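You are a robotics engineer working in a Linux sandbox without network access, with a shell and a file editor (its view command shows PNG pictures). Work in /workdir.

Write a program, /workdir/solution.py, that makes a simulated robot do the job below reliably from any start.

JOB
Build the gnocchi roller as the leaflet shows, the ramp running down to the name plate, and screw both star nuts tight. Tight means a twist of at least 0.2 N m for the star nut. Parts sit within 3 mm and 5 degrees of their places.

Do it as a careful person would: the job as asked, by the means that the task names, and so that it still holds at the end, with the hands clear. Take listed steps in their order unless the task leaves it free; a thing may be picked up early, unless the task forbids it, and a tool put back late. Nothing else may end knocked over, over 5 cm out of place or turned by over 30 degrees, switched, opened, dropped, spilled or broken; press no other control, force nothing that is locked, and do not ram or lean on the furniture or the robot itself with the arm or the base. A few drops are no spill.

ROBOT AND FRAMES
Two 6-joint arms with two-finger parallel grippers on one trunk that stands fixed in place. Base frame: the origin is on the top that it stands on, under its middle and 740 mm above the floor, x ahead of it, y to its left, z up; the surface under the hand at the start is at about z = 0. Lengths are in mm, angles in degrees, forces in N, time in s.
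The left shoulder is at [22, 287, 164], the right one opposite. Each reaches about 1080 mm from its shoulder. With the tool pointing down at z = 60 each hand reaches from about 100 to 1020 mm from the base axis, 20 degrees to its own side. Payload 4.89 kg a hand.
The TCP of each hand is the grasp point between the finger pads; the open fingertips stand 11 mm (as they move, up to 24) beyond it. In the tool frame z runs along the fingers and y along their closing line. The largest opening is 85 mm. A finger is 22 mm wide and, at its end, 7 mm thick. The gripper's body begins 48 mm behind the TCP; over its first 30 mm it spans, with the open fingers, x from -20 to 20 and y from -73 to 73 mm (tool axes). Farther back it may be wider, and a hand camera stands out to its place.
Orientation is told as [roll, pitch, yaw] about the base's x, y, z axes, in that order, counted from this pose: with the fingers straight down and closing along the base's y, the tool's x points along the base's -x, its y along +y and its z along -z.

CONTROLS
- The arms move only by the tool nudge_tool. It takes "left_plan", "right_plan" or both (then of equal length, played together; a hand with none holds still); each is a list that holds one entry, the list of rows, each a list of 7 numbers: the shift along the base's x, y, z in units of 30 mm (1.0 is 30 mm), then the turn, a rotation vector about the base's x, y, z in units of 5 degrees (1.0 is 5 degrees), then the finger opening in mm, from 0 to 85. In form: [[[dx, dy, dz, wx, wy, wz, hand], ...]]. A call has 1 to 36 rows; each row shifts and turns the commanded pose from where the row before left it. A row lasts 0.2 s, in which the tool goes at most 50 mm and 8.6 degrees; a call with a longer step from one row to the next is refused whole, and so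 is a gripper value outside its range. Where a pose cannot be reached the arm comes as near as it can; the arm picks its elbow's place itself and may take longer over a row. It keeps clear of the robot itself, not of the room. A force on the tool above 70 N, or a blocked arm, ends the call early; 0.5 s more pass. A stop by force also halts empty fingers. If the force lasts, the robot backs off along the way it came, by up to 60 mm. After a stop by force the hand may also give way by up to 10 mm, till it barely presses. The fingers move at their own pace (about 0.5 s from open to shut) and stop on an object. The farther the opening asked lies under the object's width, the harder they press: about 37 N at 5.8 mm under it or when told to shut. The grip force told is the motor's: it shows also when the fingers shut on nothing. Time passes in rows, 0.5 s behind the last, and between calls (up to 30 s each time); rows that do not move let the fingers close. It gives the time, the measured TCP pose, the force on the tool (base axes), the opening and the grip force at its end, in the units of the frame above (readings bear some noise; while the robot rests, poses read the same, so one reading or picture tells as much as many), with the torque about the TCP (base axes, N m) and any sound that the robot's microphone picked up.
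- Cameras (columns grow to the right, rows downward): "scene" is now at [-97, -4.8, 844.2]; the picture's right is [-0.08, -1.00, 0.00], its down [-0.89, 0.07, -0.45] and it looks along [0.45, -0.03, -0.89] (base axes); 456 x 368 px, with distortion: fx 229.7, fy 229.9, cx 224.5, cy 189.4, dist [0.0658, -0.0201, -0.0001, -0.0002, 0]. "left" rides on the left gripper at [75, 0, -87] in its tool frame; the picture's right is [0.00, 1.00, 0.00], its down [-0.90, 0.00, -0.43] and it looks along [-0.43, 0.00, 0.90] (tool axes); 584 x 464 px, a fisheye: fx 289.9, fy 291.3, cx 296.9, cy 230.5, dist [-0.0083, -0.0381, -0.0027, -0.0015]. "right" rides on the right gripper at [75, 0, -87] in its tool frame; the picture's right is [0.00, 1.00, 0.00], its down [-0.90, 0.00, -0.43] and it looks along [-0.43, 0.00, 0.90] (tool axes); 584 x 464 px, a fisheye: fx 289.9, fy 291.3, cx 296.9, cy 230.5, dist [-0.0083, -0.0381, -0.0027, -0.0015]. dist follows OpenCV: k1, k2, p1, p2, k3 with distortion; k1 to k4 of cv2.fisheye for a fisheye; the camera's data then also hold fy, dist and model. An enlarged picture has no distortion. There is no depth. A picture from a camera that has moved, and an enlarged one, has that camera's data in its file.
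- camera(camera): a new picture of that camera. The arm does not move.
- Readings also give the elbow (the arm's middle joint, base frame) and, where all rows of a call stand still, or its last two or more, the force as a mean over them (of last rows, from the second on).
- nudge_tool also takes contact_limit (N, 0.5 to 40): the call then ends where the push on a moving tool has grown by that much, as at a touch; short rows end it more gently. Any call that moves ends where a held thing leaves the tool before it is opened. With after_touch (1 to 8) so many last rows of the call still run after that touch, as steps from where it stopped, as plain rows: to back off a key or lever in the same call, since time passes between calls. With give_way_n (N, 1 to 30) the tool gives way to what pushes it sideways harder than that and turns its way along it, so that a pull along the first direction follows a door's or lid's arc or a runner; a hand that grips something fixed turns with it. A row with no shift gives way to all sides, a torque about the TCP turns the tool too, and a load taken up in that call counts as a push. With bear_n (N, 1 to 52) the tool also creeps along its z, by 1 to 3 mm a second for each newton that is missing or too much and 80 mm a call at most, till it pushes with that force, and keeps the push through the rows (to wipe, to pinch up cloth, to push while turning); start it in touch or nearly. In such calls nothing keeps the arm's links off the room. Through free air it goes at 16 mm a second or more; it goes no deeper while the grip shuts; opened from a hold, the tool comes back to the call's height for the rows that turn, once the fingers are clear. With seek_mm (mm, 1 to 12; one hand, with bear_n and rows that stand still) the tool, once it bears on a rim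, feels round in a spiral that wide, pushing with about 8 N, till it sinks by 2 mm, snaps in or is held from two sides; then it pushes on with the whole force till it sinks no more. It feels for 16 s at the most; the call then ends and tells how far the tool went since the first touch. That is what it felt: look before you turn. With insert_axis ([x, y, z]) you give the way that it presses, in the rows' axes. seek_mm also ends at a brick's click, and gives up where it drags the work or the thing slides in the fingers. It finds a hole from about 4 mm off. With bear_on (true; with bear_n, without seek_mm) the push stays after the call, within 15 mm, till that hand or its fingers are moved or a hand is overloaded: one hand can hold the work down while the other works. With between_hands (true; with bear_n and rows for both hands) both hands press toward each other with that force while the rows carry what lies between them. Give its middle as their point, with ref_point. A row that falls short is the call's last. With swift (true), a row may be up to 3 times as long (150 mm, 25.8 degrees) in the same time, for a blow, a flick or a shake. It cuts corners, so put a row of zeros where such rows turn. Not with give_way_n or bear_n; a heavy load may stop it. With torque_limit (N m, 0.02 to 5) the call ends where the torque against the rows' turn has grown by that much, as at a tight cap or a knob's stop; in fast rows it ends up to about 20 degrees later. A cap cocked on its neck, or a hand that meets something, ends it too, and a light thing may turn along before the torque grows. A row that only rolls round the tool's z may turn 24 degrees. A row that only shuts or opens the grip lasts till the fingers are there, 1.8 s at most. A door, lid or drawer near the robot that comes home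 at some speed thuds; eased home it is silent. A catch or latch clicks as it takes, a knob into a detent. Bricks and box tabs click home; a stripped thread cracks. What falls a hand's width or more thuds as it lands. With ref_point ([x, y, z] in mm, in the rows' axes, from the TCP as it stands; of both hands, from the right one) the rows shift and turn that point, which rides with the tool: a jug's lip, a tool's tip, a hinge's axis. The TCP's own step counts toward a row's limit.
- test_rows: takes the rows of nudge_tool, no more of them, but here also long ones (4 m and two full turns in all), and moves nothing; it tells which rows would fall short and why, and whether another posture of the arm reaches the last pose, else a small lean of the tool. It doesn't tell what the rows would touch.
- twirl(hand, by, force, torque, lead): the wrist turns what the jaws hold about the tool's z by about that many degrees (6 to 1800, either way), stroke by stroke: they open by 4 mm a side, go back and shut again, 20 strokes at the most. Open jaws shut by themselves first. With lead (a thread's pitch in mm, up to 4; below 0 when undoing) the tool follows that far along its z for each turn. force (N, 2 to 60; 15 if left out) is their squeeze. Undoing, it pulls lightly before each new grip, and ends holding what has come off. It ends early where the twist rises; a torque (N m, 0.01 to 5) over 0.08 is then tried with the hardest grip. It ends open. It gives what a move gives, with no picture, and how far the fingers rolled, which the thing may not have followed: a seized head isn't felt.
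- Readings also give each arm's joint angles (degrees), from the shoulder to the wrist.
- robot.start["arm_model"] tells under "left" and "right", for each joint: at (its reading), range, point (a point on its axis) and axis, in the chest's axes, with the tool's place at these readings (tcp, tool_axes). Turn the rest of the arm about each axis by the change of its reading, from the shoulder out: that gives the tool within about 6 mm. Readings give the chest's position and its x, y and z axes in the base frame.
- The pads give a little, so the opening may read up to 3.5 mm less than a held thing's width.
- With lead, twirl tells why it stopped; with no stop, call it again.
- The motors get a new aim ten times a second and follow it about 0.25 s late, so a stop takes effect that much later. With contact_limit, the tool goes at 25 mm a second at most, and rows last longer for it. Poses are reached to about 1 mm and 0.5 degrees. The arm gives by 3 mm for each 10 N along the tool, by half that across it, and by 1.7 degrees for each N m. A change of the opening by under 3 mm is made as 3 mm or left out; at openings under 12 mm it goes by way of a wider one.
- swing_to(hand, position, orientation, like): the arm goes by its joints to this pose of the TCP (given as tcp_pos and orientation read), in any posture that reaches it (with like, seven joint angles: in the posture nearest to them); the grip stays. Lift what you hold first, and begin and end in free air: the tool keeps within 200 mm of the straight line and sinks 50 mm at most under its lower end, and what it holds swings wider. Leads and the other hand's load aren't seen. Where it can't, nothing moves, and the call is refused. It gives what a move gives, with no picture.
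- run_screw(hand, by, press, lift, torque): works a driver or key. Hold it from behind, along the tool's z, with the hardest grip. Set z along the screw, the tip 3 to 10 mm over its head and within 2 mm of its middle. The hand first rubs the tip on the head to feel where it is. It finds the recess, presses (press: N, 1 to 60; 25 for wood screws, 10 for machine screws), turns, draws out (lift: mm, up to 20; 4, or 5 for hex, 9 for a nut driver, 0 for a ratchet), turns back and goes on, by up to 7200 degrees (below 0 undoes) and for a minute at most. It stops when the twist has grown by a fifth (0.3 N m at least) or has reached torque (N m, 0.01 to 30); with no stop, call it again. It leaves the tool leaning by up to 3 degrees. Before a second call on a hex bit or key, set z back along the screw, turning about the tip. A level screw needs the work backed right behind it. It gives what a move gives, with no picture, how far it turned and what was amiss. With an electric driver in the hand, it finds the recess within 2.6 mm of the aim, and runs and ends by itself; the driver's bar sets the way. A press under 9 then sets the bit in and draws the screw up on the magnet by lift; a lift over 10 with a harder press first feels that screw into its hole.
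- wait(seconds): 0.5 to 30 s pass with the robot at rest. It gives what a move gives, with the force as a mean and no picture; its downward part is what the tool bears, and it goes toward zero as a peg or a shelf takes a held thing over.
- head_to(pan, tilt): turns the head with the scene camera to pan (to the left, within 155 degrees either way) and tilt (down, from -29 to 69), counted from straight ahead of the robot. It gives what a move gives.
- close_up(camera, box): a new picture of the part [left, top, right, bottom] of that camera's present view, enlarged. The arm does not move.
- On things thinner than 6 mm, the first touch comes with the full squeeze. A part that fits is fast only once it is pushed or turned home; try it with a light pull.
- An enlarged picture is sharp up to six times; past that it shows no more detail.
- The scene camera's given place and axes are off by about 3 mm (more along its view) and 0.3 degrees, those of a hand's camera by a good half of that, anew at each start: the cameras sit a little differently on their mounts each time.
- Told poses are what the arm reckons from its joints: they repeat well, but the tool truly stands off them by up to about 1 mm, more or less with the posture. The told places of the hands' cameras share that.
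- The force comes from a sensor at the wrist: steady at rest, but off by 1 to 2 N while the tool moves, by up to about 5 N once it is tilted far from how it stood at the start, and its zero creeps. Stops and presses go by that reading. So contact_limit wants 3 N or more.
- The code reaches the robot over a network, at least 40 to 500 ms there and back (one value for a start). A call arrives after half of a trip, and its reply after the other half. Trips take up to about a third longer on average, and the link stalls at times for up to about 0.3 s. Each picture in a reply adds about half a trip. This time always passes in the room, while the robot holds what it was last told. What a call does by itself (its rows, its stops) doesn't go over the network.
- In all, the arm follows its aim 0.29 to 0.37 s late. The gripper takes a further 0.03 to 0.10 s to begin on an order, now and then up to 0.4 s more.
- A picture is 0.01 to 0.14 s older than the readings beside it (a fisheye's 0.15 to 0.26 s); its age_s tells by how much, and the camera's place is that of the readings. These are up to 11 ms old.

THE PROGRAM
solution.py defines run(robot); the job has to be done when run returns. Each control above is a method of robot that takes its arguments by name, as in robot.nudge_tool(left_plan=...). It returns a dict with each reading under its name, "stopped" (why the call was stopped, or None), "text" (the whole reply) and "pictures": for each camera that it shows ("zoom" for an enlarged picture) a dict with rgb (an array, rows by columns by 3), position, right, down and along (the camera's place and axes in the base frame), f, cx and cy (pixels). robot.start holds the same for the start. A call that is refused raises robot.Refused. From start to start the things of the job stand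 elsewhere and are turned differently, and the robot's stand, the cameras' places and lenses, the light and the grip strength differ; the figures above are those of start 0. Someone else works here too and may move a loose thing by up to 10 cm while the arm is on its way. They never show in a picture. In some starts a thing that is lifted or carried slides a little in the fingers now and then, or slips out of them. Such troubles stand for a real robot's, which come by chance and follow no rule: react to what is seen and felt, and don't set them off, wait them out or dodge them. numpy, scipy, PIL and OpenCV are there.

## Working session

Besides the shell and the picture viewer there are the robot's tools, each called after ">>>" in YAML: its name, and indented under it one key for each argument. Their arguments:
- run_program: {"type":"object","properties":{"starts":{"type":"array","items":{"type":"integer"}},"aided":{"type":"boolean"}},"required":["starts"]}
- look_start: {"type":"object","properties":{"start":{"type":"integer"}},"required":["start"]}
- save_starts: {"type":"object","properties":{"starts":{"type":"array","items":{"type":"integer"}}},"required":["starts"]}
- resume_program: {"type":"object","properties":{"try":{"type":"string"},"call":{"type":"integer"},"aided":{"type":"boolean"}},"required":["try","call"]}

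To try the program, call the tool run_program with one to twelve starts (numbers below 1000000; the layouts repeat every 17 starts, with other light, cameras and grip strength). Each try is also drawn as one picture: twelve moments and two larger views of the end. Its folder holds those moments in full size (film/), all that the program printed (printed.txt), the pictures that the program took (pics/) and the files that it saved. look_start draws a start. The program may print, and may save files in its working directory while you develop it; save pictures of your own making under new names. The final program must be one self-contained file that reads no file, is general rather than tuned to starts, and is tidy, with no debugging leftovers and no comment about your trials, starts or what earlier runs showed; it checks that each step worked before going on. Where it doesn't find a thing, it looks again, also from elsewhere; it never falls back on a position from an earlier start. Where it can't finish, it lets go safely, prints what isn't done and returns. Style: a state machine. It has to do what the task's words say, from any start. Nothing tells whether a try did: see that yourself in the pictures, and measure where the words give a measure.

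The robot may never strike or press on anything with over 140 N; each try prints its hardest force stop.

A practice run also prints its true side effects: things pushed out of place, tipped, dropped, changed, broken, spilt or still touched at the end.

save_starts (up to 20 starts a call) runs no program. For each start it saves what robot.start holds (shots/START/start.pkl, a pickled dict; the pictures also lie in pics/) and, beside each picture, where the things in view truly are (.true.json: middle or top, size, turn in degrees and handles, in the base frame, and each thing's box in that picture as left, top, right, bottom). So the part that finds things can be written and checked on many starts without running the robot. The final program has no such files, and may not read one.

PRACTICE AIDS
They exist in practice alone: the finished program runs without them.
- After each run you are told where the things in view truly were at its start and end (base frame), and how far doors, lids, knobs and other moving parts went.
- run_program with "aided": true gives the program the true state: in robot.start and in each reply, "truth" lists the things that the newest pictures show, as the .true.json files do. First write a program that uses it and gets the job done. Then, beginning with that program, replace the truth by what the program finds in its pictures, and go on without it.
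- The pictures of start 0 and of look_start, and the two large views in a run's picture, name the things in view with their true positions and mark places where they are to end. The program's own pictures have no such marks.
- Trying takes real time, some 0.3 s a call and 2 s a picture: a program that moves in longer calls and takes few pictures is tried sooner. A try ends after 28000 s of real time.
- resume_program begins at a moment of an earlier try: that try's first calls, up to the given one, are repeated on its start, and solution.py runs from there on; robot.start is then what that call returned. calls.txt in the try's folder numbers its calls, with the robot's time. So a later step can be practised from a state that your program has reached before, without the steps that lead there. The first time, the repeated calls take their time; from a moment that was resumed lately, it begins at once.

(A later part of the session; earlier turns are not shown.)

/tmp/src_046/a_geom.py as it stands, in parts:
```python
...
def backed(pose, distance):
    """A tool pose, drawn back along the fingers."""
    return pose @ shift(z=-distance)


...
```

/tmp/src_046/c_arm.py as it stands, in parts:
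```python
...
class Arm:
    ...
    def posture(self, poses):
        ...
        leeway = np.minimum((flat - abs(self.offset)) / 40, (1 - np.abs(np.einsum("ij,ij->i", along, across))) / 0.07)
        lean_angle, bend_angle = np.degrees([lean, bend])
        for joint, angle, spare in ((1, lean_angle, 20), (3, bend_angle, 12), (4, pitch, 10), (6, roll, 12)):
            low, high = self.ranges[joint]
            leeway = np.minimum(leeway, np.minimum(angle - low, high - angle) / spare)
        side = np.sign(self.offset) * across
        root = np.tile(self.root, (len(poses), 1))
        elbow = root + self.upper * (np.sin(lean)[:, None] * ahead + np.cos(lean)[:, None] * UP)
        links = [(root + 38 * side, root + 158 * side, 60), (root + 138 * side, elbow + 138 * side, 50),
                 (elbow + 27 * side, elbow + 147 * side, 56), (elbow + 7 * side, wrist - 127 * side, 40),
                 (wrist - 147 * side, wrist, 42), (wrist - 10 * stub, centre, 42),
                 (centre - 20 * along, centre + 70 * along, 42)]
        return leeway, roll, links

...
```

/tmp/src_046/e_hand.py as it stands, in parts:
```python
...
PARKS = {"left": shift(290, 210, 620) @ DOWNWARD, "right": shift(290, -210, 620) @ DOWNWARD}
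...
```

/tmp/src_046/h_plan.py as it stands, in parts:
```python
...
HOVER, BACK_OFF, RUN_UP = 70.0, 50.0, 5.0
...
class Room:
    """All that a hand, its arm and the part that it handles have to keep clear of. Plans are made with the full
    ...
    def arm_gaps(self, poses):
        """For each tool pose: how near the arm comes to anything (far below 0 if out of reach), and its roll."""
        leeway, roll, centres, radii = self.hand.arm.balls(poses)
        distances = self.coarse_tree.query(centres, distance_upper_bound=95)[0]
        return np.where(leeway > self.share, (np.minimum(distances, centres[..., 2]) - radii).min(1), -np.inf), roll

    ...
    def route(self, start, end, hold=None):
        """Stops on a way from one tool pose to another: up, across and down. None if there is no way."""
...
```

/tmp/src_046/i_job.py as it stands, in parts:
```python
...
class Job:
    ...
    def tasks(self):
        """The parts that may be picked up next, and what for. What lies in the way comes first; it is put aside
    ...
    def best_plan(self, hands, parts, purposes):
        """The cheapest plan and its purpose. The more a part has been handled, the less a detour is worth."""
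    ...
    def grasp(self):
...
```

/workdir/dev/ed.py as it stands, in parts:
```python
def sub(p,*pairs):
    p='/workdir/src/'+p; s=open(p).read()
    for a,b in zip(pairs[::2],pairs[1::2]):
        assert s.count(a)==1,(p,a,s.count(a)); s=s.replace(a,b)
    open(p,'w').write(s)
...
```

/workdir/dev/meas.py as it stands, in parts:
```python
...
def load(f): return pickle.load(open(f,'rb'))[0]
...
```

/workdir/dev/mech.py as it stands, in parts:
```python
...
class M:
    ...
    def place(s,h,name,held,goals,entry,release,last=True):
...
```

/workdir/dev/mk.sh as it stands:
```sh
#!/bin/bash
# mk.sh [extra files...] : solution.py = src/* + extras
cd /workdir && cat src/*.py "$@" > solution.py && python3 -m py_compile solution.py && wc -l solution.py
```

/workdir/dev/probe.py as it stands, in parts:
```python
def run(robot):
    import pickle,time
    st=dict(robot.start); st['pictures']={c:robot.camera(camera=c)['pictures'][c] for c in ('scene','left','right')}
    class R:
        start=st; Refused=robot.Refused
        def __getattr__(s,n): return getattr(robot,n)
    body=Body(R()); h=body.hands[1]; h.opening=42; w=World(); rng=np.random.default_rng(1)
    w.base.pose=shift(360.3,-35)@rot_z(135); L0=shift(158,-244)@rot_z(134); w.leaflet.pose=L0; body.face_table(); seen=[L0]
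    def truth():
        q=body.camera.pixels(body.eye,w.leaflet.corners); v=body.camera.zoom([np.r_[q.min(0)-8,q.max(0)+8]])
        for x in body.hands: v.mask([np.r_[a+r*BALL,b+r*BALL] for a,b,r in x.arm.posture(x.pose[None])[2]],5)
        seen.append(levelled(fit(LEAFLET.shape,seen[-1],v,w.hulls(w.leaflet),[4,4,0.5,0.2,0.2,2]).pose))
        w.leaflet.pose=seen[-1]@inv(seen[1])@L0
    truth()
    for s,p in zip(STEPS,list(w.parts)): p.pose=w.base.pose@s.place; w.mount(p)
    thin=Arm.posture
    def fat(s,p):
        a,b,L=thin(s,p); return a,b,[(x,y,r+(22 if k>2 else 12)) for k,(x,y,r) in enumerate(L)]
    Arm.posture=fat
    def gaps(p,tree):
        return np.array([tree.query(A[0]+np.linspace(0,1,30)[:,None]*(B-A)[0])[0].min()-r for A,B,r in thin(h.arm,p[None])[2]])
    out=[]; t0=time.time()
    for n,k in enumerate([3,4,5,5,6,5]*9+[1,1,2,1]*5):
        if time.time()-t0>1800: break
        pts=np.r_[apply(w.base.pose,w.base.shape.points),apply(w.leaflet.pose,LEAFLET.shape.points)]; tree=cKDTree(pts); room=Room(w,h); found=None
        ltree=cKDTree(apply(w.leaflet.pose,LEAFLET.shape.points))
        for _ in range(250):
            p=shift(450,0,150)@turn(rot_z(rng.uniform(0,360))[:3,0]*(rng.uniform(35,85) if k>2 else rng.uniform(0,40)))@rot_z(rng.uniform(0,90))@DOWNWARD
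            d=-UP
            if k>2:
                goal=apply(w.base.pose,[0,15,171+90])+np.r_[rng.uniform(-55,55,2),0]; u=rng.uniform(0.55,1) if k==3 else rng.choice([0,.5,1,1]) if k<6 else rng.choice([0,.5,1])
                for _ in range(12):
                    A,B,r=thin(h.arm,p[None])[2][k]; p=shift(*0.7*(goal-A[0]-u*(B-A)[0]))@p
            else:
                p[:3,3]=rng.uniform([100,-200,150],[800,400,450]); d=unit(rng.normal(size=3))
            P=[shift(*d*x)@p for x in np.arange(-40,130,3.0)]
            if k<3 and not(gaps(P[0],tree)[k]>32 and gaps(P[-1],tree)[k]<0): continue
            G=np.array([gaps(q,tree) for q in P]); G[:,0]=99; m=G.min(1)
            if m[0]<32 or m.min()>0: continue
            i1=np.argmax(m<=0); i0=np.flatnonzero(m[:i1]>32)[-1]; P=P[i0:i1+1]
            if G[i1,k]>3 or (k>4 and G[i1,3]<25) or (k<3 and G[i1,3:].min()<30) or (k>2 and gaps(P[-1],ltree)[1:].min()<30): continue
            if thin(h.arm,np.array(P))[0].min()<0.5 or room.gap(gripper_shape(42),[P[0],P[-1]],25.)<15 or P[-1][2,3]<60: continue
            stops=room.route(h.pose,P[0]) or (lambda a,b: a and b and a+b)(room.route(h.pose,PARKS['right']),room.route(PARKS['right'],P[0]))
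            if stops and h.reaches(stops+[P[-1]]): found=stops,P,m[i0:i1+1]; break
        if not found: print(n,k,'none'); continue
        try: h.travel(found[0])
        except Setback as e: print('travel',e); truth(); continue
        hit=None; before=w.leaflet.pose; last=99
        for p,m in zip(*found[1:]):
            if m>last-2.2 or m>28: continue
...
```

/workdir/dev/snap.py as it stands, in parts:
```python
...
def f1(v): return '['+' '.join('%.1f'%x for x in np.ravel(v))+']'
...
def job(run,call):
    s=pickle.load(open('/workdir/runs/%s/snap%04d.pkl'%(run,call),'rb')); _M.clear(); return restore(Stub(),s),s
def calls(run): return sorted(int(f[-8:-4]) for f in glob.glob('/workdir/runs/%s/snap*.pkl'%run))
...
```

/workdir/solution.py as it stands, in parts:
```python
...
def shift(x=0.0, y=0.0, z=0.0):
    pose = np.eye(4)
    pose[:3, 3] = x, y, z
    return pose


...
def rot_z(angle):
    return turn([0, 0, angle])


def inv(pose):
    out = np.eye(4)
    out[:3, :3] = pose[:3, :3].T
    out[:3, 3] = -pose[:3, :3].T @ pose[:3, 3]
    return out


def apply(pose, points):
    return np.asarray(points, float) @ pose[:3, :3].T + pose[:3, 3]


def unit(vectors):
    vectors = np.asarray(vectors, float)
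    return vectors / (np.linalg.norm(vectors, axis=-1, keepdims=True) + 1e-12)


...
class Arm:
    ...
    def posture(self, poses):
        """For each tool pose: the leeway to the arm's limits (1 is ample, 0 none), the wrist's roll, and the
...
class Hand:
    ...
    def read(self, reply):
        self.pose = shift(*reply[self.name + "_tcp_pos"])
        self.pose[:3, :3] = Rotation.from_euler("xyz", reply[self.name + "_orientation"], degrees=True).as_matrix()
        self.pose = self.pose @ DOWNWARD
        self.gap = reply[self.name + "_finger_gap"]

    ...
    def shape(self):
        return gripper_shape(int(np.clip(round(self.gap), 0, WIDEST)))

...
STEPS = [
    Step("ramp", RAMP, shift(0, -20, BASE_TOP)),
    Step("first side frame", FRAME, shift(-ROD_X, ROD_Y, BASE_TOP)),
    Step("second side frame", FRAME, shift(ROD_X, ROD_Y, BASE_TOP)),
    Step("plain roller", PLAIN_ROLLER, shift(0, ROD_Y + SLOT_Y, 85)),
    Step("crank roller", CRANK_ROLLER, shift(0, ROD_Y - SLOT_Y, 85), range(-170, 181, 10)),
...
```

```bash
cd /workdir && cp /tmp/solution_047.py solution.py; cat runs/052_start102/probe.txt | tr -s ' ' | cut -c1-90
```

```text
0 3 [111 39 215 26 23 73 152] forearm 23 N 
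1 4 [114 49 209 27 19 106 168] forearm 47 N 
2 5 [ 82 39 253 125 95 0 -1] False 
4 6 [ 87 44 253 123 98 7 0] False 
5 5 [ 84 35 247 124 96 -1 -2] False 
6 3 [110 40 219 28 26 73 104] forearm 6 N 
7 4 [112 40 208 24 13 86 118] forearm 6 N 
8 5 [ 83 40 253 118 96 1 -1] False 
9 5 [ 82 36 250 121 90 0 0] False 
10 6 [ 90 31 238 89 73 16 -2] False 
11 5 [ 76 33 251 132 95 0 -3] False 
13 4 [113 47 214 26 14 92 141] forearm 23 N 
14 5 [ 80 40 255 126 95 0 0] False 
15 5 [ 76 30 248 134 97 2 0] False 
16 6 [ 68 31 257 144 101 6 -1] False 
17 5 [ 82 31 244 124 94 0 0] False 
19 4 [111 46 221 28 23 83 116] forearm 7 N 
20 5 [ 95 31 234 90 73 1 0] False 
21 5 [ 81 32 246 122 90 -3 -4] False 
22 6 [ 85 39 251 121 93 7 -2] False 
23 5 [ 83 31 243 117 88 -1 -1] False 
24 3 [110 41 223 28 26 66 141] forearm 15 N 
25 4 [113 46 213 25 13 90 149] forearm 22 N 
26 5 [ 75 36 255 136 98 0 0] False 
27 5 [100 40 238 84 72 -3 -3] False 
28 6 [ 74 33 253 138 98 1 0] False 
29 5 [ 79 32 248 131 97 -1 -3] False 
31 4 [112 46 217 25 16 88 88] forearm 36 N 
32 5 [ 88 37 246 104 80 1 -3] False 
33 5 [ 91 36 242 110 86 5 2] False 
34 6 [ 84 40 252 121 94 4 3] False 
35 5 [ 81 30 245 117 85 0 -1] False 
36 3 [110 43 222 28 25 69 140] forearm 20 N 
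37 4 [110 39 220 26 24 65 145] forearm 44 N 
38 5 [ 83 34 247 128 98 1 0] False 
39 5 [ 71 31 253 137 92 -3 -3] False 
40 6 [ 77 31 248 134 98 5 -1] False 
41 5 [ 74 37 257 124 100 0 -1] False 
42 3 [111 39 214 25 22 74 157] forearm 21 N 
43 4 [113 43 209 23 11 89 147] forearm 30 N 
44 5 [ 72 34 256 141 98 0 0] False 
45 5 [ 71 34 256 139 98 -1 -1] False 
46 6 [ 96 36 238 73 56 6 -2] False 
47 5 [ 83 34 247 124 94 4 0] False 
48 3 [110 43 222 28 25 75 118] forearm 6 N 
49 4 [112 52 221 35 26 97 131] forearm 78 N 
50 5 [ 87 34 244 121 94 -2 -2] False moved 1
51 5 [ 80 40 255 119 98 -1 -1] False 
52 6 [ 87 38 247 105 79 11 0] False 
53 5 [ 80 31 246 127 93 1 0] False 
54 1 [ 52 0 239 218 175 169 196] False moved 1
55 1 [103 -1 206 225 409 399 332] False 
57 1 [ 75 0 222 237 403 403 348] False 
58 1 [ 75 1 222 237 423 420 396] False 
59 1 [ 82 -1 218 233 363 360 340] False 
61 1 [120 2 146 194 271 317 370] False moved 3
63 1 [120 0 144 193 354 396 369] False 
65 1 [ 45 -1 246 183 136 133 146] False moved 2
66 1 [ 46 1 247 263 407 402 415] False 
67 1 [ 68 0 226 241 350 346 354] False 
69 1 [106 0 203 223 402 407 409] False 
70 1 [ 19 2 274 60 53 120 129] False moved 1
71 1 [ 65 2 229 242 263 263 211] False moved 3
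73 1 [117 0 171 207 400 422 420] False moved 2
```

```bash
cd /workdir && cmp solution.py /tmp/solution_047.py; export OMP_NUM_THREADS=1 OPENBLAS_NUM_THREADS=1 && cat > /tmp/fitfa.py <<'EOF'
exec(open('/workdir/dev/snap.py').read())
from scipy.optimize import least_squares
D=[]
def frame(links):
    e,w,_=links[3]; a,b,_=links[4]; y=unit(b-a); x=unit(w-e); x=unit(x-(x@y)*y); F=shift(*w); F[:3,:3]=np.c_[x,y,np.cross(x,y)]; return F
asm=lambda base,steps: np.concatenate([apply(base@s.place,s.kind.shape.points) for s in steps])
for k,pose,hit,moved,base,leaf,links in pickle.load(open('/workdir/runs/052_start102/probe.pkl','rb')):
    if hit: D.append((apply(inv(frame(links)),asm(base,STEPS)),hit))
j,s=job('043_start87',calls('043_start87')[-8]); h=j.body.hands[1]
for a,sd,pose,hit in pickle.load(open('/workdir/runs/050_start104/probe.pkl','rb')):
    links=[(A[0],B[0],r) for A,B,r in h.arm.posture(pose[None])[2]]
    D.append((apply(inv(frame(links)),asm(shift(364.1,44.3,0)@rot_z(49),STEPS[:-1])),(a,sd)))
def seg(P,a,b):
    t=np.clip((P-a)@(b-a)/((b-a)@(b-a)),0,1); return np.linalg.norm(P-a-t[:,None]*(b-a),axis=1)
def res(v,D=D): return np.array([seg(P,np.r_[-392,v[4],0],v[:3]).min()-v[3] for P,_ in D])
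r=least_squares(res,[5,0,0,60,0],loss='soft_l1'); print(np.round(r.x,1))
for (P,t),e in zip(D,res(r.x)):
    i=seg(P,np.r_[-392,r.x[4],0],r.x[:3]).argmin(); print(t,f1(P[i]),'%.1f'%e)
EOF
python3 /tmp/fitfa.py
```

```text
[   8.8    1.3    0.9   59.9 -130.9]
forearm 23 N [51.1 -12.3 -39.7] 0.3
forearm 47 N [61.5 -10.8 -24.6] -0.2
forearm 6 N [59.3 -2.6 -33.9] 1.5
forearm 6 N [38.9 -36.0 -35.5] 0.3
forearm 23 N [67.8 -1.9 9.5] -0.2
forearm 7 N [65.5 -16.5 -9.3] 0.3
forearm 15 N [65.9 -1.6 -17.8] 0.2
forearm 22 N [51.2 -37.2 -13.7] -0.8
forearm 36 N [56.8 -29.7 9.9] -2.1
forearm 20 N [65.5 -7.8 -16.0] -0.1
forearm 44 N [58.4 -3.5 -31.7] -0.4
forearm 21 N [50.6 -15.4 -38.8] 0.1
forearm 30 N [40.6 -41.0 -26.3] -0.4
forearm 6 N [64.1 -9.4 -20.3] 0.2
forearm 78 N [67.0 -33.4 9.2] 8.3
(0, 0) [45.2 1.8 -46.4] -0.2
(0, -30) [41.0 17.6 -46.5] -0.4
(0, -60) [24.3 48.4 -30.9] -1.0
(0, -95) [27.0 81.3 -52.5] 38.0
(0, 30) [43.8 -19.0 -43.9] 0.5
(0, 55) [25.0 -43.9 -36.5] 1.0
(35, 0) [15.8 -1.7 -58.1] -0.4
(70, 0) [-30.0 -5.3 -58.0] -0.8
(110, 0) [-80.4 -7.0 -54.8] -0.9
(-30, 0) [55.5 2.0 -36.4] -0.1
(-50, 0) [65.9 2.2 -16.0] -0.4
(70, -35) [-44.5 18.7 -51.7] 2.3
```

```bash
cd /workdir && python3 - <<'EOF'
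s=open('dev/probe.py').read()
s=s.replace("[3,4,5,5,6,5]*9+[1,1,2,1]*5","[3,5,5]*14").replace("range(250)","range(900)")
s=s.replace("u=rng.uniform(0.55,1) if k==3 else rng.choice([0,.5,1,1]) if k<6 else rng.choice([0,.5,1])","u=rng.uniform(0.1,0.6) if k==3 else rng.uniform(0,0.3); goal[2]+=35*(k==3)")
s=s.replace("rng.uniform(35,85) if k>2","rng.uniform(5,85) if k>2")
s=s.replace("G[:,0]=99;","G[:,0]=99; G[:,3]-=10;")
s=s.replace("            if thin(h.arm,np.array(P))[0].min()","""            L=thin(h.arm,P[-1][None])[2]
            if min(L[3][1][0,2],L[5][0][0,2])<80 or (k==3 and G[i1,4]<60) or (k==5 and G[i1,6]<20): continue
            if thin(h.arm,np.array(P))[0].min()""")
s=s.replace("(k>4 and G[i1,3]<25)","(k>4 and G[i1,3]<12)").replace("gaps(P[-1],ltree)[1:].min()<30","gaps(P[-1],ltree)[1:].min()<15").replace("m=G.min(1)","m=G[:,2:].min(1)")
open('dev/probe.py','w').write(s)
EOF
dev/mk.sh dev/probe.py
```

```text
2626 solution.py
```

>>> resume_program:
  try: "047_start102"
  call: 424
  aided: true

```text
start 102: the simulator could not run this start; take another
```

```bash
cd /workdir && cp /tmp/solution_047.py solution.py; cat runs/053_start102/probe.txt | tr -s ' ' | cut -c1-90
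```

```text
cat: runs/053_start102/probe.txt: No such file or directory
```

```bash
cd /workdir; free -m | head -2; df -h /workdir /tmp | tail -2; ls runs | tail -3; sed -i 's/shift(360.3,-35)@rot_z(135); L0=shift(158,-244)@rot_z(134)/shift(445,48)@rot_z(94); L0=shift(178,55)@rot_z(90)/' dev/probe.py && dev/mk.sh dev/probe.py
```

```text
               total        used        free      shared  buff/cache   available
Mem:            3984         373        3615          13         238        3610
/dev/vda        252G  7.1G   75G   9% /
/dev/vda        252G  7.1G   75G   9% /
051_start102
052_start102
053_start102
2626 solution.py
```

>>> resume_program:
  try: "047_start101"
  call: 429
  aided: true

```text
start 101: the program ran to its end; ended at 1857 s after 321 calls; force stops 0; side effects: none; picture: runs/054_start101/film.png
truly, at the start (base frame, mm): gnocchi roller base middle [445.0, 48.0, 61.0], turned 94.0 degrees; ridged ramp middle [390.0, -180.0, 28.0], turned -90.0 degrees; side frame middle [380.0, -325.0, 59.0], turned 90.0 degrees; side frame middle [380.0, -255.0, 59.0], turned 90.0 degrees; plain roller middle [400.0, 219.0, 34.0], turned 177.0 degrees; crank roller middle [439.0, 310.0, 30.0], turned 177.0 degrees; hopper middle [494.0, -324.0, 33.0], turned 108.0 degrees; dough pusher middle [546.0, 179.0, 46.0], turned 11.0 degrees; star nut middle [567.0, -230.0, 29.0], turned 100.0 degrees; star nut middle [532.0, 358.0, 37.0], turned 87.0 degrees; side frame board middle [450.0, -250.0, 19.0], turned 90.0 degrees; roller board middle [443.0, 287.0, 10.0], turned 87.0 degrees; gnocchi roller leaflet middle [178.0, 55.0, 133.0], turned 90.0 degrees
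truly, at the end (base frame, mm): gnocchi roller base middle [445.0, 48.0, 61.0], turned 94.0 degrees; ridged ramp middle [465.0, 50.0, 32.0], turned 94.0 degrees; side frame middle [426.0, 95.0, 63.0], turned 94.0 degrees; side frame middle [434.0, -3.0, 63.0], turned 94.0 degrees; plain roller middle [412.0, 45.0, 85.0], turned 94.0 degrees; crank roller middle [451.0, 73.0, 68.0], turned 94.0 degrees; hopper middle [431.0, 47.0, 122.0], turned 94.0 degrees; dough pusher middle [431.0, 48.0, 141.0], turned 94.0 degrees; star nut middle [426.0, 95.0, 131.0], turned 77.0 degrees; star nut middle [433.0, -2.0, 131.0], turned 140.0 degrees; roller board middle [443.0, 287.0, 10.0], turned 87.0 degrees; gnocchi roller leaflet middle [178.0, 55.0, 133.0], turned 90.0 degrees
0 3 none
3 3 none
6 3 none
9 3 none
12 3 none
15 3 none
18 3 none
21 3 none
24 3 none
27 3 none
30 3 none
33 3 none
36 3 none
```

```bash
cd /workdir && cp /tmp/solution_047.py solution.py; cat runs/05[34]_start101/probe.txt | tr -s ' ' | cut -c1-90
```

```text
1 5 [169 32 160 90 18 9 113] forearm 7 N 
2 5 [178 33 152 67 14 7 115] forearm 12 N 
4 5 [168 48 175 70 -2 -2 49] False 
5 5 [178 53 171 36 -1 1 43] False 
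7 5 [169 47 173 83 19 10 113] forearm 9 N 
8 5 [162 41 175 94 11 4 100] forearm 16 N 
10 5 [174 46 168 70 15 8 92] forearm 18 N 
11 5 [166 45 175 91 18 9 110] forearm 14 N 
13 5 [173 37 160 79 18 10 110] forearm 29 N 
14 5 [171 49 173 69 6 -1 31] False 
16 5 [166 56 184 85 18 1 22] False 
17 5 [175 37 158 63 3 1 67] forearm 9 N 
19 5 [166 47 176 90 17 8 112] forearm 26 N 
20 5 [176 44 163 53 1 -1 44] False 
22 5 [163 56 187 89 19 9 88] forearm 22 N 
23 5 [165 50 179 87 15 7 101] forearm 16 N 
25 5 [178 53 171 36 -2 0 58] False 
26 5 [172 52 176 56 0 -1 52] False 
28 5 [175 41 161 69 15 8 101] forearm 17 N 
29 5 [165 53 183 83 11 10 68] forearm 58 N 
31 5 [156 44 182 112 17 8 98] forearm 5 N 
32 5 [179 39 156 52 3 3 66] False 
34 5 [181 51 166 52 16 12 109] forearm 35 N 
35 5 [174 48 170 63 9 2 78] forearm 20 N 
```

```bash
cd /workdir && export OMP_NUM_THREADS=1 OPENBLAS_NUM_THREADS=1 && python3 - <<'EOF'
exec(open('/workdir/dev/ed.py').read())
sub('c_arm.py',"""        links = [(root + 38 * side, root + 158 * side, 60), (root + 138 * side, elbow + 138 * side, 50),
                 (elbow + 27 * side, elbow + 147 * side, 56), (elbow + 7 * side, wrist - 127 * side, 40),
                 (wrist - 147 * side, wrist, 42), (wrist - 10 * stub, centre, 42),
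                 (centre - 20 * along, centre + 70 * along, 42)]
""","""        forearm_end = wrist - 127 * side + 9 * unit(wrist - 127 * side - elbow)
        links = [(root + 38 * side, root + 158 * side, 60), (root + 138 * side, elbow + 138 * side, 50),
                 (elbow + 27 * side, elbow + 147 * side, 56), (elbow + 27 * side, forearm_end, 60),
                 (wrist - 127 * side, wrist, 42), (wrist - 21 * stub, centre, 42),
                 (centre - 20 * along, centre + 70 * along, 42)]
""")
EOF
cat > dev/t_gaps.py <<'EOF'
exec(open('/workdir/dev/snap.py').read())
import sys,time
for run in sys.argv[1:]:
    C=calls(run); out=[]
    for a,b in zip(C,C[1:]):
        s=pickle.load(open('/workdir/runs/%s/snap%04d.pkl'%(run,b),'rb'))
        if s['state']!='APPROACH': continue
        j,s=job(run,b); p=j.plan; r=Room(j.world,j.hand,j.part,share=1.0)
        pick,goal=j.part.pose@p.grasp.pose,p.place@p.grasp.pose
        g=r.arm_gaps(np.array([pick,goal]))[0]
        ok=bool(r.route(j.hand.pose,backed(pick,HOVER))),bool(r.route(pick,goal,inv(p.grasp.pose)))
        out.append(1)
        if g.min()<22 or not all(ok):
            name,pu=j.part.kind.name,j.purpose.name; j.hand.pose=PARKS[j.hand.name]
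            q,qu=j.best_plan(j.body.hands,*j.tasks())
            if q: r=Room(j.world,q.hand,q.part); g2=r.arm_gaps(np.array([q.part.pose@q.grasp.pose,q.place@q.grasp.pose]))[0]
            print(run,b,name,pu,p.hand.name,'c%.1f'%p.cost,f1(g),ok,'->',*((qu.name,q.hand.name,'c%.1f'%q.cost,f1(g2)) if q else ['NONE']),flush=True)
    print(run,len(out),'plans',flush=True)
EOF
(python3 dev/t_gaps.py $(ls runs | grep ^043) > /tmp/g1.txt 2>&1 & python3 dev/t_gaps.py $(ls runs | grep ^046) > /tmp/g2.txt 2>&1; wait); cat /tmp/g1.txt /tmp/g2.txt | grep -v plans
```

```text
043_start82 224 crank roller MOUNT right c16.2 [10.9 14.8] (True, True) -> MOUNT right c16.2 [10.9 14.8]
043_start83 119 side frame MOUNT right c3.4 [18.3 104.0] (True, True) -> MOUNT right c3.4 [18.3 104.0]
043_start83 262 hopper MOUNT left c4.8 [17.4 104.0] (True, True) -> MOUNT left c4.8 [17.4 104.0]
043_start83 382 star nut STAND left c21.1 [19.2 31.8] (True, True) -> STAND left c21.1 [19.2 31.8]
043_start83 390 star nut STAND left c23.5 [13.9 104.0] (True, True) -> STAND left c23.8 [13.9 104.0]
043_start84 389 star nut STAND right c32.3 [103.9 16.9] (True, True) -> STAND right c32.9 [103.9 43.4]
043_start86 354 star nut STAND right c17.5 [20.4 26.2] (True, True) -> STAND right c17.9 [20.4 26.2]
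043_start88 234 hopper MOUNT right c1.6 [21.9 104.0] (True, True) -> MOUNT right c1.6 [21.9 104.0]
043_start88 348 star nut STAND left c29.3 [20.5 104.0] (True, True) -> STAND left c29.5 [33.7 104.0]
046_start91 201 crank roller MOUNT right c11.8 [32.5 16.7] (True, True) -> MOUNT right c11.8 [32.5 16.7]
046_start91 352 star nut STAND right c21.3 [9.6 39.0] (True, True) -> STAND left c21.8 [24.6 45.9]
046_start92 210 crank roller MOUNT left c6.0 [103.9 21.3] (True, True) -> MOUNT left c6.0 [103.9 21.3]
046_start92 249 hopper MOUNT right c3.2 [17.1 103.9] (True, True) -> MOUNT right c3.2 [17.1 103.9]
046_start97 204 star nut STAND left c17.9 [30.1 6.3] (True, True) -> STAND left c18.3 [34.6 46.2]
046_start97 235 crank roller MOUNT left c7.7 [103.9 21.6] (True, True) -> MOUNT left c7.7 [103.9 21.6]
046_start97 271 hopper MOUNT right c2.4 [17.9 103.9] (True, True) -> MOUNT right c2.4 [17.9 103.9]
046_start97 386 star nut STAND right c21.3 [15.8 20.6] (True, True) -> STAND right c21.7 [15.8 26.0]
```

```bash
cd /workdir && dev/mk.sh && awk 'length>120' solution.py | wc -l && diff solution.py /tmp/solution_047.py; cp solution.py /tmp/solution_055.py; rm -rf /tmp/src_055; cp -r src /tmp/src_055
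```

```text
2564 solution.py
0
540d539
<         forearm_end = wrist - 127 * side + 9 * unit(wrist - 127 * side - elbow)
542,543c541,542
<                  (elbow + 27 * side, elbow + 147 * side, 56), (elbow + 27 * side, forearm_end, 60),
<                  (wrist - 127 * side, wrist, 42), (wrist - 21 * stub, centre, 42),
---
>                  (elbow + 27 * side, elbow + 147 * side, 56), (elbow + 7 * side, wrist - 127 * side, 40),
>                  (wrist - 147 * side, wrist, 42), (wrist - 10 * stub, centre, 42),
```

>>> run_program:
  starts: [105,106,107,108,109,110,111,121]

```text
start 105: the program ran to its end; ended at 1124 s after 509 calls; force stops 0; side effects: none; picture: runs/055_start105/film.png
truly, at the start (base frame, mm): gnocchi roller base middle [433.0, 53.0, 61.0], turned 91.0 degrees; ridged ramp middle [390.0, -180.0, 28.0], turned -90.0 degrees; side frame middle [380.0, -325.0, 59.0], turned 90.0 degrees; side frame middle [380.0, -255.0, 59.0], turned 90.0 degrees; plain roller middle [428.0, 223.0, 34.0], turned 174.0 degrees; crank roller middle [472.0, 311.0, 30.0], turned 174.0 degrees; hopper middle [522.0, -313.0, 33.0], turned 166.0 degrees; dough pusher middle [563.0, 211.0, 46.0], turned 84.0 degrees; star nut middle [549.0, -113.0, 11.0], turned 34.0 degrees; star nut middle [567.0, 354.0, 37.0], turned 84.0 degrees; side frame board middle [450.0, -250.0, 19.0], turned 90.0 degrees; roller board middle [475.0, 288.0, 10.0], turned 84.0 degrees
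truly, at the end (base frame, mm): gnocchi roller base middle [433.0, 53.0, 61.0], turned 91.0 degrees; ridged ramp middle [453.0, 53.0, 32.0], turned 91.0 degrees; side frame middle [418.0, 101.0, 63.0], turned 91.0 degrees; side frame middle [420.0, 3.0, 63.0], turned 92.0 degrees; plain roller middle [401.0, 51.0, 85.0], turned 92.0 degrees; crank roller middle [441.0, 79.0, 68.0], turned 92.0 degrees; hopper middle [420.0, 52.0, 122.0], turned -89.0 degrees; dough pusher middle [420.0, 53.0, 141.0], turned 91.0 degrees; star nut middle [417.0, 101.0, 131.0], turned 77.0 degrees; star nut middle [420.0, 3.0, 131.0], turned 21.0 degrees
Setback in CARRY: stopped in row 4 (right hand): the held thing left the tool; the commanded pose is now the measured one
The ramp is in place.
The first side frame is in place.
The second side frame is in place.
The plain roller is in place.
The crank roller is in place.
The hopper is in place.
The first star nut is in place.
The second star nut is in place.
Setback in GRASP: the fingers shut to 14 mm instead of 24
The dough pusher is in place.
The gnocchi roller is built.

start 106: the program ran to its end; ended at 1151 s after 486 calls; force stops 0; side effects: none; picture: runs/055_start106/film.png
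truly, at the start (base frame, mm): gnocchi roller base middle [451.0, 35.0, 61.0], turned 98.0 degrees; ridged ramp middle [390.0, -180.0, 28.0], turned -90.0 degrees; side frame middle [380.0, -325.0, 59.0], turned 90.0 degrees; side frame middle [380.0, -255.0, 59.0], turned 90.0 degrees; plain roller middle [433.0, 224.0, 34.0], turned 176.0 degrees; crank roller middle [474.0, 314.0, 30.0], turned 176.0 degrees; hopper middle [535.0, -285.0, 33.0], turned 90.0 degrees; dough pusher middle [567.0, 216.0, 46.0], turned 86.0 degrees; star nut middle [565.0, -134.0, 21.0], turned 66.0 degrees; star nut middle [569.0, 359.0, 37.0], turned 86.0 degrees; side frame board middle [450.0, -250.0, 19.0], turned 90.0 degrees; roller board middle [478.0, 291.0, 10.0], turned 86.0 degrees; gnocchi roller leaflet middle [178.0, -64.0, 133.0], turned 90.0 degrees
truly, at the end (base frame, mm): gnocchi roller base middle [451.0, 35.0, 61.0], turned 98.0 degrees; ridged ramp middle [471.0, 37.0, 32.0], turned 98.0 degrees; side frame middle [429.0, 82.0, 63.0], turned 98.0 degrees; side frame middle [443.0, -16.0, 63.0], turned 98.0 degrees; plain roller middle [418.0, 30.0, 85.0], turned 98.0 degrees; crank roller middle [454.0, 61.0, 68.0], turned 98.0 degrees; hopper middle [436.0, 32.0, 122.0], turned 98.0 degrees; dough pusher middle [436.0, 33.0, 141.0], turned 98.0 degrees; star nut middle [429.0, 81.0, 131.0], turned 83.0 degrees; star nut middle [443.0, -16.0, 131.0], turned 24.0 degrees
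Setback in CARRY: stopped in row 7 (left hand): the held thing left the tool; the commanded pose is now the measured one
The ramp is in place.
The first side frame is in place.
The second side frame is in place.
The plain roller is in place.
The crank roller is in place.
The hopper is in place.
The first star nut is in place.
Setback in CARRY: stopped in row 10 (left hand): the held thing left the tool; the commanded pose is now the measured one
The second star nut is in place.
The dough pusher is in place.
The gnocchi roller is built.

start 107: the program ran to its end; ended at 1144 s after 455 calls; force stops 0; side effects: none; picture: runs/055_start107/film.png
truly, at the start (base frame, mm): gnocchi roller base middle [430.0, 20.0, 61.0], turned 90.0 degrees; ridged ramp middle [392.0, -182.0, 28.0], turned -91.0 degrees; side frame middle [379.0, -327.0, 59.0], turned 89.0 degrees; side frame middle [381.0, -257.0, 59.0], turned 89.0 degrees; plain roller middle [410.0, 220.0, 34.0], turned 180.0 degrees; crank roller middle [445.0, 312.0, 30.0], turned -180.0 degrees; hopper middle [559.0, -241.0, 33.0], turned -96.0 degrees; dough pusher middle [462.0, 151.0, 30.0], turned -171.0 degrees; star nut middle [586.0, -107.0, 11.0], turned -162.0 degrees; star nut middle [535.0, 365.0, 37.0], turned 90.0 degrees; side frame board middle [451.0, -253.0, 19.0], turned 89.0 degrees; roller board middle [450.0, 290.0, 10.0], turned 90.0 degrees
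truly, at the end (base frame, mm): gnocchi roller base middle [430.0, 20.0, 61.0], turned 90.0 degrees; ridged ramp middle [449.0, 21.0, 32.0], turned 90.0 degrees; side frame middle [415.0, 69.0, 63.0], turned 90.0 degrees; side frame middle [415.0, -29.0, 63.0], turned 90.0 degrees; plain roller middle [396.0, 20.0, 85.0], turned 90.0 degrees; crank roller middle [437.0, 45.0, 68.0], turned 90.0 degrees; hopper middle [415.0, 20.0, 122.0], turned -89.0 degrees; dough pusher middle [415.0, 20.0, 141.0], turned -89.0 degrees; star nut middle [414.0, 69.0, 131.0], turned 134.0 degrees; star nut middle [415.0, -29.0, 131.0], turned 7.0 degrees
The ramp is in place.
The first side frame is in place.
The second side frame is in place.
The plain roller is in place.
The crank roller is in place.
The hopper is in place.
The first star nut is in place.
The second star nut is in place.
The dough pusher is in place.
The gnocchi roller is built.

start 108: the program ran to its end; ended at 1600 s after 629 calls; force stops 0; side effects: none; picture: runs/055_start108/film.png
truly, at the start (base frame, mm): gnocchi roller base middle [430.0, 20.0, 61.0], turned 90.0 degrees; ridged ramp middle [390.0, -180.0, 28.0], turned -90.0 degrees; side frame middle [380.0, -325.0, 59.0], turned 90.0 degrees; side frame middle [380.0, -255.0, 59.0], turned 90.0 degrees; plain roller middle [392.0, 230.0, 34.0], turned -179.0 degrees; crank roller middle [426.0, 323.0, 30.0], turned -179.0 degrees; hopper middle [545.0, -310.0, 33.0], turned -103.0 degrees; dough pusher middle [518.0, 165.0, 30.0], turned -67.0 degrees; star nut middle [544.0, -151.0, 29.0], turned 170.0 degrees; star nut middle [536.0, 253.0, 29.0], turned -68.0 degrees; side frame board middle [450.0, -250.0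, 19.0], turned 90.0 degrees; roller board middle [432.0, 301.0, 10.0], turned 91.0 degrees
truly, at the end (base frame, mm): gnocchi roller base middle [430.0, 20.0, 61.0], turned 90.0 degrees; ridged ramp middle [450.0, 20.0, 32.0], turned 90.0 degrees; side frame middle [414.0, 69.0, 63.0], turned 90.0 degrees; side frame middle [414.0, -30.0, 63.0], turned 90.0 degrees; plain roller middle [396.0, 20.0, 85.0], turned 90.0 degrees; crank roller middle [436.0, 46.0, 68.0], turned 90.0 degrees; hopper middle [414.0, 20.0, 122.0], turned -90.0 degrees; dough pusher middle [414.0, 20.0, 141.0], turned -90.0 degrees; star nut middle [414.0, -29.0, 131.0], turned 6.0 degrees; star nut middle [415.0, 69.0, 131.0], turned 76.0 degrees
The ramp is in place.
The first side frame is in place.
Setback in CARRY: stopped in row 9 (right hand): the held thing left the tool; the commanded pose is now the measured one
The second side frame is in place.
The plain roller is in place.
The crank roller is in place.
The hopper is in place.
Setback in CARRY: stopped in row 12 (right hand): the held thing left the tool; the commanded pose is now the measured one
The first star nut is in place.
Setback in GRASP: the fingers shut to 16 mm instead of 26
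Setback in CARRY: stopped in row 17 (right hand): the held thing left the tool; the commanded pose is now the measured one
The second star nut is in place.
The dough pusher is in place.
The gnocchi roller is built.

start 109: the program ran to its end; ended at 1325 s after 495 calls; force stops 0; side effects: none; picture: runs/055_start109/film.png
truly, at the start (base frame, mm): gnocchi roller base middle [432.0, 30.0, 61.0], turned 91.0 degrees; ridged ramp middle [390.0, -180.0, 28.0], turned -90.0 degrees; side frame middle [380.0, -325.0, 59.0], turned 90.0 degrees; side frame middle [380.0, -255.0, 59.0], turned 90.0 degrees; plain roller middle [426.0, 224.0, 34.0], turned -180.0 degrees; crank roller middle [461.0, 316.0, 30.0], turned -180.0 degrees; hopper middle [567.0, -315.0, 33.0], turned -177.0 degrees; dough pusher middle [530.0, 140.0, 20.0], turned -16.0 degrees; star nut middle [531.0, -144.0, 29.0], turned 158.0 degrees; star nut middle [551.0, 369.0, 37.0], turned 90.0 degrees; side frame board middle [450.0, -250.0, 19.0], turned 90.0 degrees; roller board middle [466.0, 294.0, 10.0], turned 90.0 degrees; gnocchi roller leaflet middle [183.0, -21.0, 133.0], turned 95.0 degrees
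truly, at the end (base frame, mm): gnocchi roller base middle [432.0, 30.0, 61.0], turned 92.0 degrees; ridged ramp middle [452.0, 31.0, 32.0], turned 92.0 degrees; side frame middle [416.0, 78.0, 63.0], turned 91.0 degrees; side frame middle [418.0, -20.0, 63.0], turned 92.0 degrees; plain roller middle [399.0, 29.0, 85.0], turned 91.0 degrees; crank roller middle [438.0, 56.0, 68.0], turned 91.0 degrees; hopper middle [418.0, 29.0, 122.0], turned -88.0 degrees; dough pusher middle [418.0, 29.0, 141.0], turned -88.0 degrees; star nut middle [416.0, 79.0, 131.0], turned -161.0 degrees; star nut middle [418.0, -19.0, 131.0], turned 14.0 degrees
The ramp is in place.
The first side frame is in place.
The second side frame is in place.
The plain roller is in place.
The crank roller is in place.
The hopper is in place.
The first star nut is in place.
The second star nut is in place.
The dough pusher is in place.
The gnocchi roller is built.

start 110: the program ran to its end; ended at 1119 s after 471 calls; force stops 0; side effects: none; picture: runs/055_start110/film.png
truly, at the start (base frame, mm): gnocchi roller base middle [430.0, 20.0, 61.0], turned 90.0 degrees; ridged ramp middle [390.0, -180.0, 28.0], turned -90.0 degrees; side frame middle [380.0, -325.0, 59.0], turned 90.0 degrees; side frame middle [380.0, -255.0, 59.0], turned 90.0 degrees; plain roller middle [449.0, 228.0, 34.0], turned -179.0 degrees; crank roller middle [482.0, 321.0, 30.0], turned -179.0 degrees; hopper middle [504.0, -330.0, 33.0], turned 138.0 degrees; dough pusher middle [558.0, 151.0, 30.0], turned 0.0 degrees; star nut middle [573.0, -112.0, 11.0], turned 83.0 degrees; star nut middle [421.0, 181.0, 21.0], turned -87.0 degrees; side frame board middle [450.0, -250.0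, 19.0], turned 90.0 degrees; gnocchi roller leaflet middle [184.0, -45.0, 133.0], turned 87.0 degrees; roller board middle [488.0, 299.0, 10.0], turned 91.0 degrees
truly, at the end (base frame, mm): gnocchi roller base middle [430.0, 20.0, 61.0], turned 90.0 degrees; ridged ramp middle [450.0, 20.0, 32.0], turned 90.0 degrees; side frame middle [415.0, 69.0, 63.0], turned 90.0 degrees; side frame middle [415.0, -29.0, 63.0], turned 89.0 degrees; plain roller middle [397.0, 20.0, 85.0], turned 90.0 degrees; crank roller middle [436.0, 46.0, 68.0], turned 90.0 degrees; hopper middle [415.0, 20.0, 122.0], turned 90.0 degrees; dough pusher middle [416.0, 20.0, 141.0], turned -89.0 degrees; star nut middle [415.0, -29.0, 131.0], turned 64.0 degrees; star nut middle [415.0, 69.0, 131.0], turned -174.0 degrees
The ramp is in place.
The first side frame is in place.
The second side frame is in place.
The plain roller is in place.
The crank roller is in place.
The hopper is in place.
The first star nut is in place.
The second star nut is in place.
The dough pusher is in place.
The gnocchi roller is built.

start 111: the program ran to its end; ended at 1114 s after 418 calls; force stops 0; side effects: none; picture: runs/055_start111/film.png
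truly, at the start (base frame, mm): gnocchi roller base middle [325.0, 0.0, 61.0], turned 135.0 degrees; ridged ramp middle [438.0, -170.0, 28.0], turned -45.0 degrees; side frame middle [534.0, -279.0, 59.0], turned 135.0 degrees; side frame middle [484.0, -230.0, 59.0], turned 135.0 degrees; plain roller middle [130.0, 116.0, 34.0], turned -148.0 degrees; crank roller middle [110.0, 213.0, 30.0], turned -148.0 degrees; hopper middle [624.0, -107.0, 33.0], turned -154.0 degrees; dough pusher middle [184.0, 69.0, 30.0], turned 3.0 degrees; star nut middle [535.0, -61.0, 37.0], turned 135.0 degrees; star nut middle [158.0, 306.0, 37.0], turned 122.0 degrees; side frame board middle [530.0, -177.0, 19.0], turned 135.0 degrees; gnocchi roller leaflet middle [155.0, -237.0, 133.0], turned 130.0 degrees
truly, at the end (base frame, mm): gnocchi roller base middle [325.0, 0.0, 61.0], turned 135.0 degrees; ridged ramp middle [338.0, 14.0, 32.0], turned 135.0 degrees; side frame middle [349.0, -45.0, 63.0], turned 136.0 degrees; side frame middle [279.0, 24.0, 63.0], turned 135.0 degrees; plain roller middle [301.0, -24.0, 85.0], turned 135.0 degrees; crank roller middle [311.0, 24.0, 68.0], turned 135.0 degrees; hopper middle [313.0, -11.0, 122.0], turned 135.0 degrees; dough pusher middle [312.0, -11.0, 141.0], turned -45.0 degrees; star nut middle [349.0, -45.0, 131.0], turned 120.0 degrees; star nut middle [279.0, 24.0, 131.0], turned 1.0 degrees
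The ramp is in place.
The first side frame is in place.
The second side frame is in place.
The plain roller is in place.
The crank roller is in place.
The hopper is in place.
The first star nut is in place.
The second star nut is in place.
The dough pusher is in place.
The gnocchi roller is built.

start 121: the program ran to its end; ended at 1037 s after 425 calls; force stops 0; side effects: none; picture: runs/055_start121/film.png
truly, at the start (base frame, mm): gnocchi roller base middle [364.0, 45.0, 61.0], turned 49.0 degrees; ridged ramp middle [148.0, -49.0, 28.0], turned -135.0 degrees; side frame middle [39.0, -145.0, 59.0], turned 45.0 degrees; side frame middle [88.0, -95.0, 59.0], turned 45.0 degrees; plain roller middle [424.0, 247.0, 34.0], turned 134.0 degrees; crank roller middle [514.0, 286.0, 30.0], turned 134.0 degrees; hopper middle [138.0, -248.0, 33.0], turned 41.0 degrees; dough pusher middle [519.0, 151.0, 46.0], turned 44.0 degrees; star nut middle [257.0, -146.0, 37.0], turned 45.0 degrees; star nut middle [615.0, 258.0, 37.0], turned 44.0 degrees; roller board middle [502.0, 267.0, 10.0], turned 44.0 degrees; gnocchi roller leaflet middle [184.0, 239.0, 133.0], turned 60.0 degrees
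truly, at the end (base frame, mm): gnocchi roller base middle [364.0, 44.0, 61.0], turned 49.0 degrees; ridged ramp middle [379.0, 32.0, 32.0], turned 49.0 degrees; side frame middle [385.0, 91.0, 63.0], turned 49.0 degrees; side frame middle [321.0, 17.0, 63.0], turned 49.0 degrees; plain roller middle [339.0, 67.0, 85.0], turned -131.0 degrees; crank roller middle [386.0, 60.0, 68.0], turned 49.0 degrees; hopper middle [352.0, 54.0, 122.0], turned 49.0 degrees; dough pusher middle [351.0, 53.0, 141.0], turned 49.0 degrees; star nut middle [320.0, 17.0, 131.0], turned 29.0 degrees; star nut middle [384.0, 91.0, 131.0], turned 34.0 degrees
truly, parts that move: pizza box right front ear turns from 90 (shut) to 0 (open) degrees: 0 at the start, 0 to 0 on the way, 0 at the end; pizza box right back ear turns from 90 (shut) to 0 (open) degrees: 0 at the start, 0 to 0 on the way, 0 at the end; pizza box right side turns from 90 (shut) to 0 (open) degrees: 0 at the start, 0 to 0 on the way, 0 at the end; pizza box right lid wing turns from 90 (shut) to 0 (open) degrees: 0 at the start, 0 to 0 on the way, 0 at the end
The ramp is in place.
The first side frame is in place.
The second side frame is in place.
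The plain roller is in place.
The crank roller is in place.
The hopper is in place.
The first star nut is in place.
The second star nut is in place.
The dough pusher is in place.
The gnocchi roller is built.
```

```bash
cd /workdir && cmp solution.py /tmp/solution_055.py && echo same && wc -l solution.py && python -c "import ast;ast.parse(open('solution.py').read());print('ok')"
```

```text
same
2564 solution.py
ok
```

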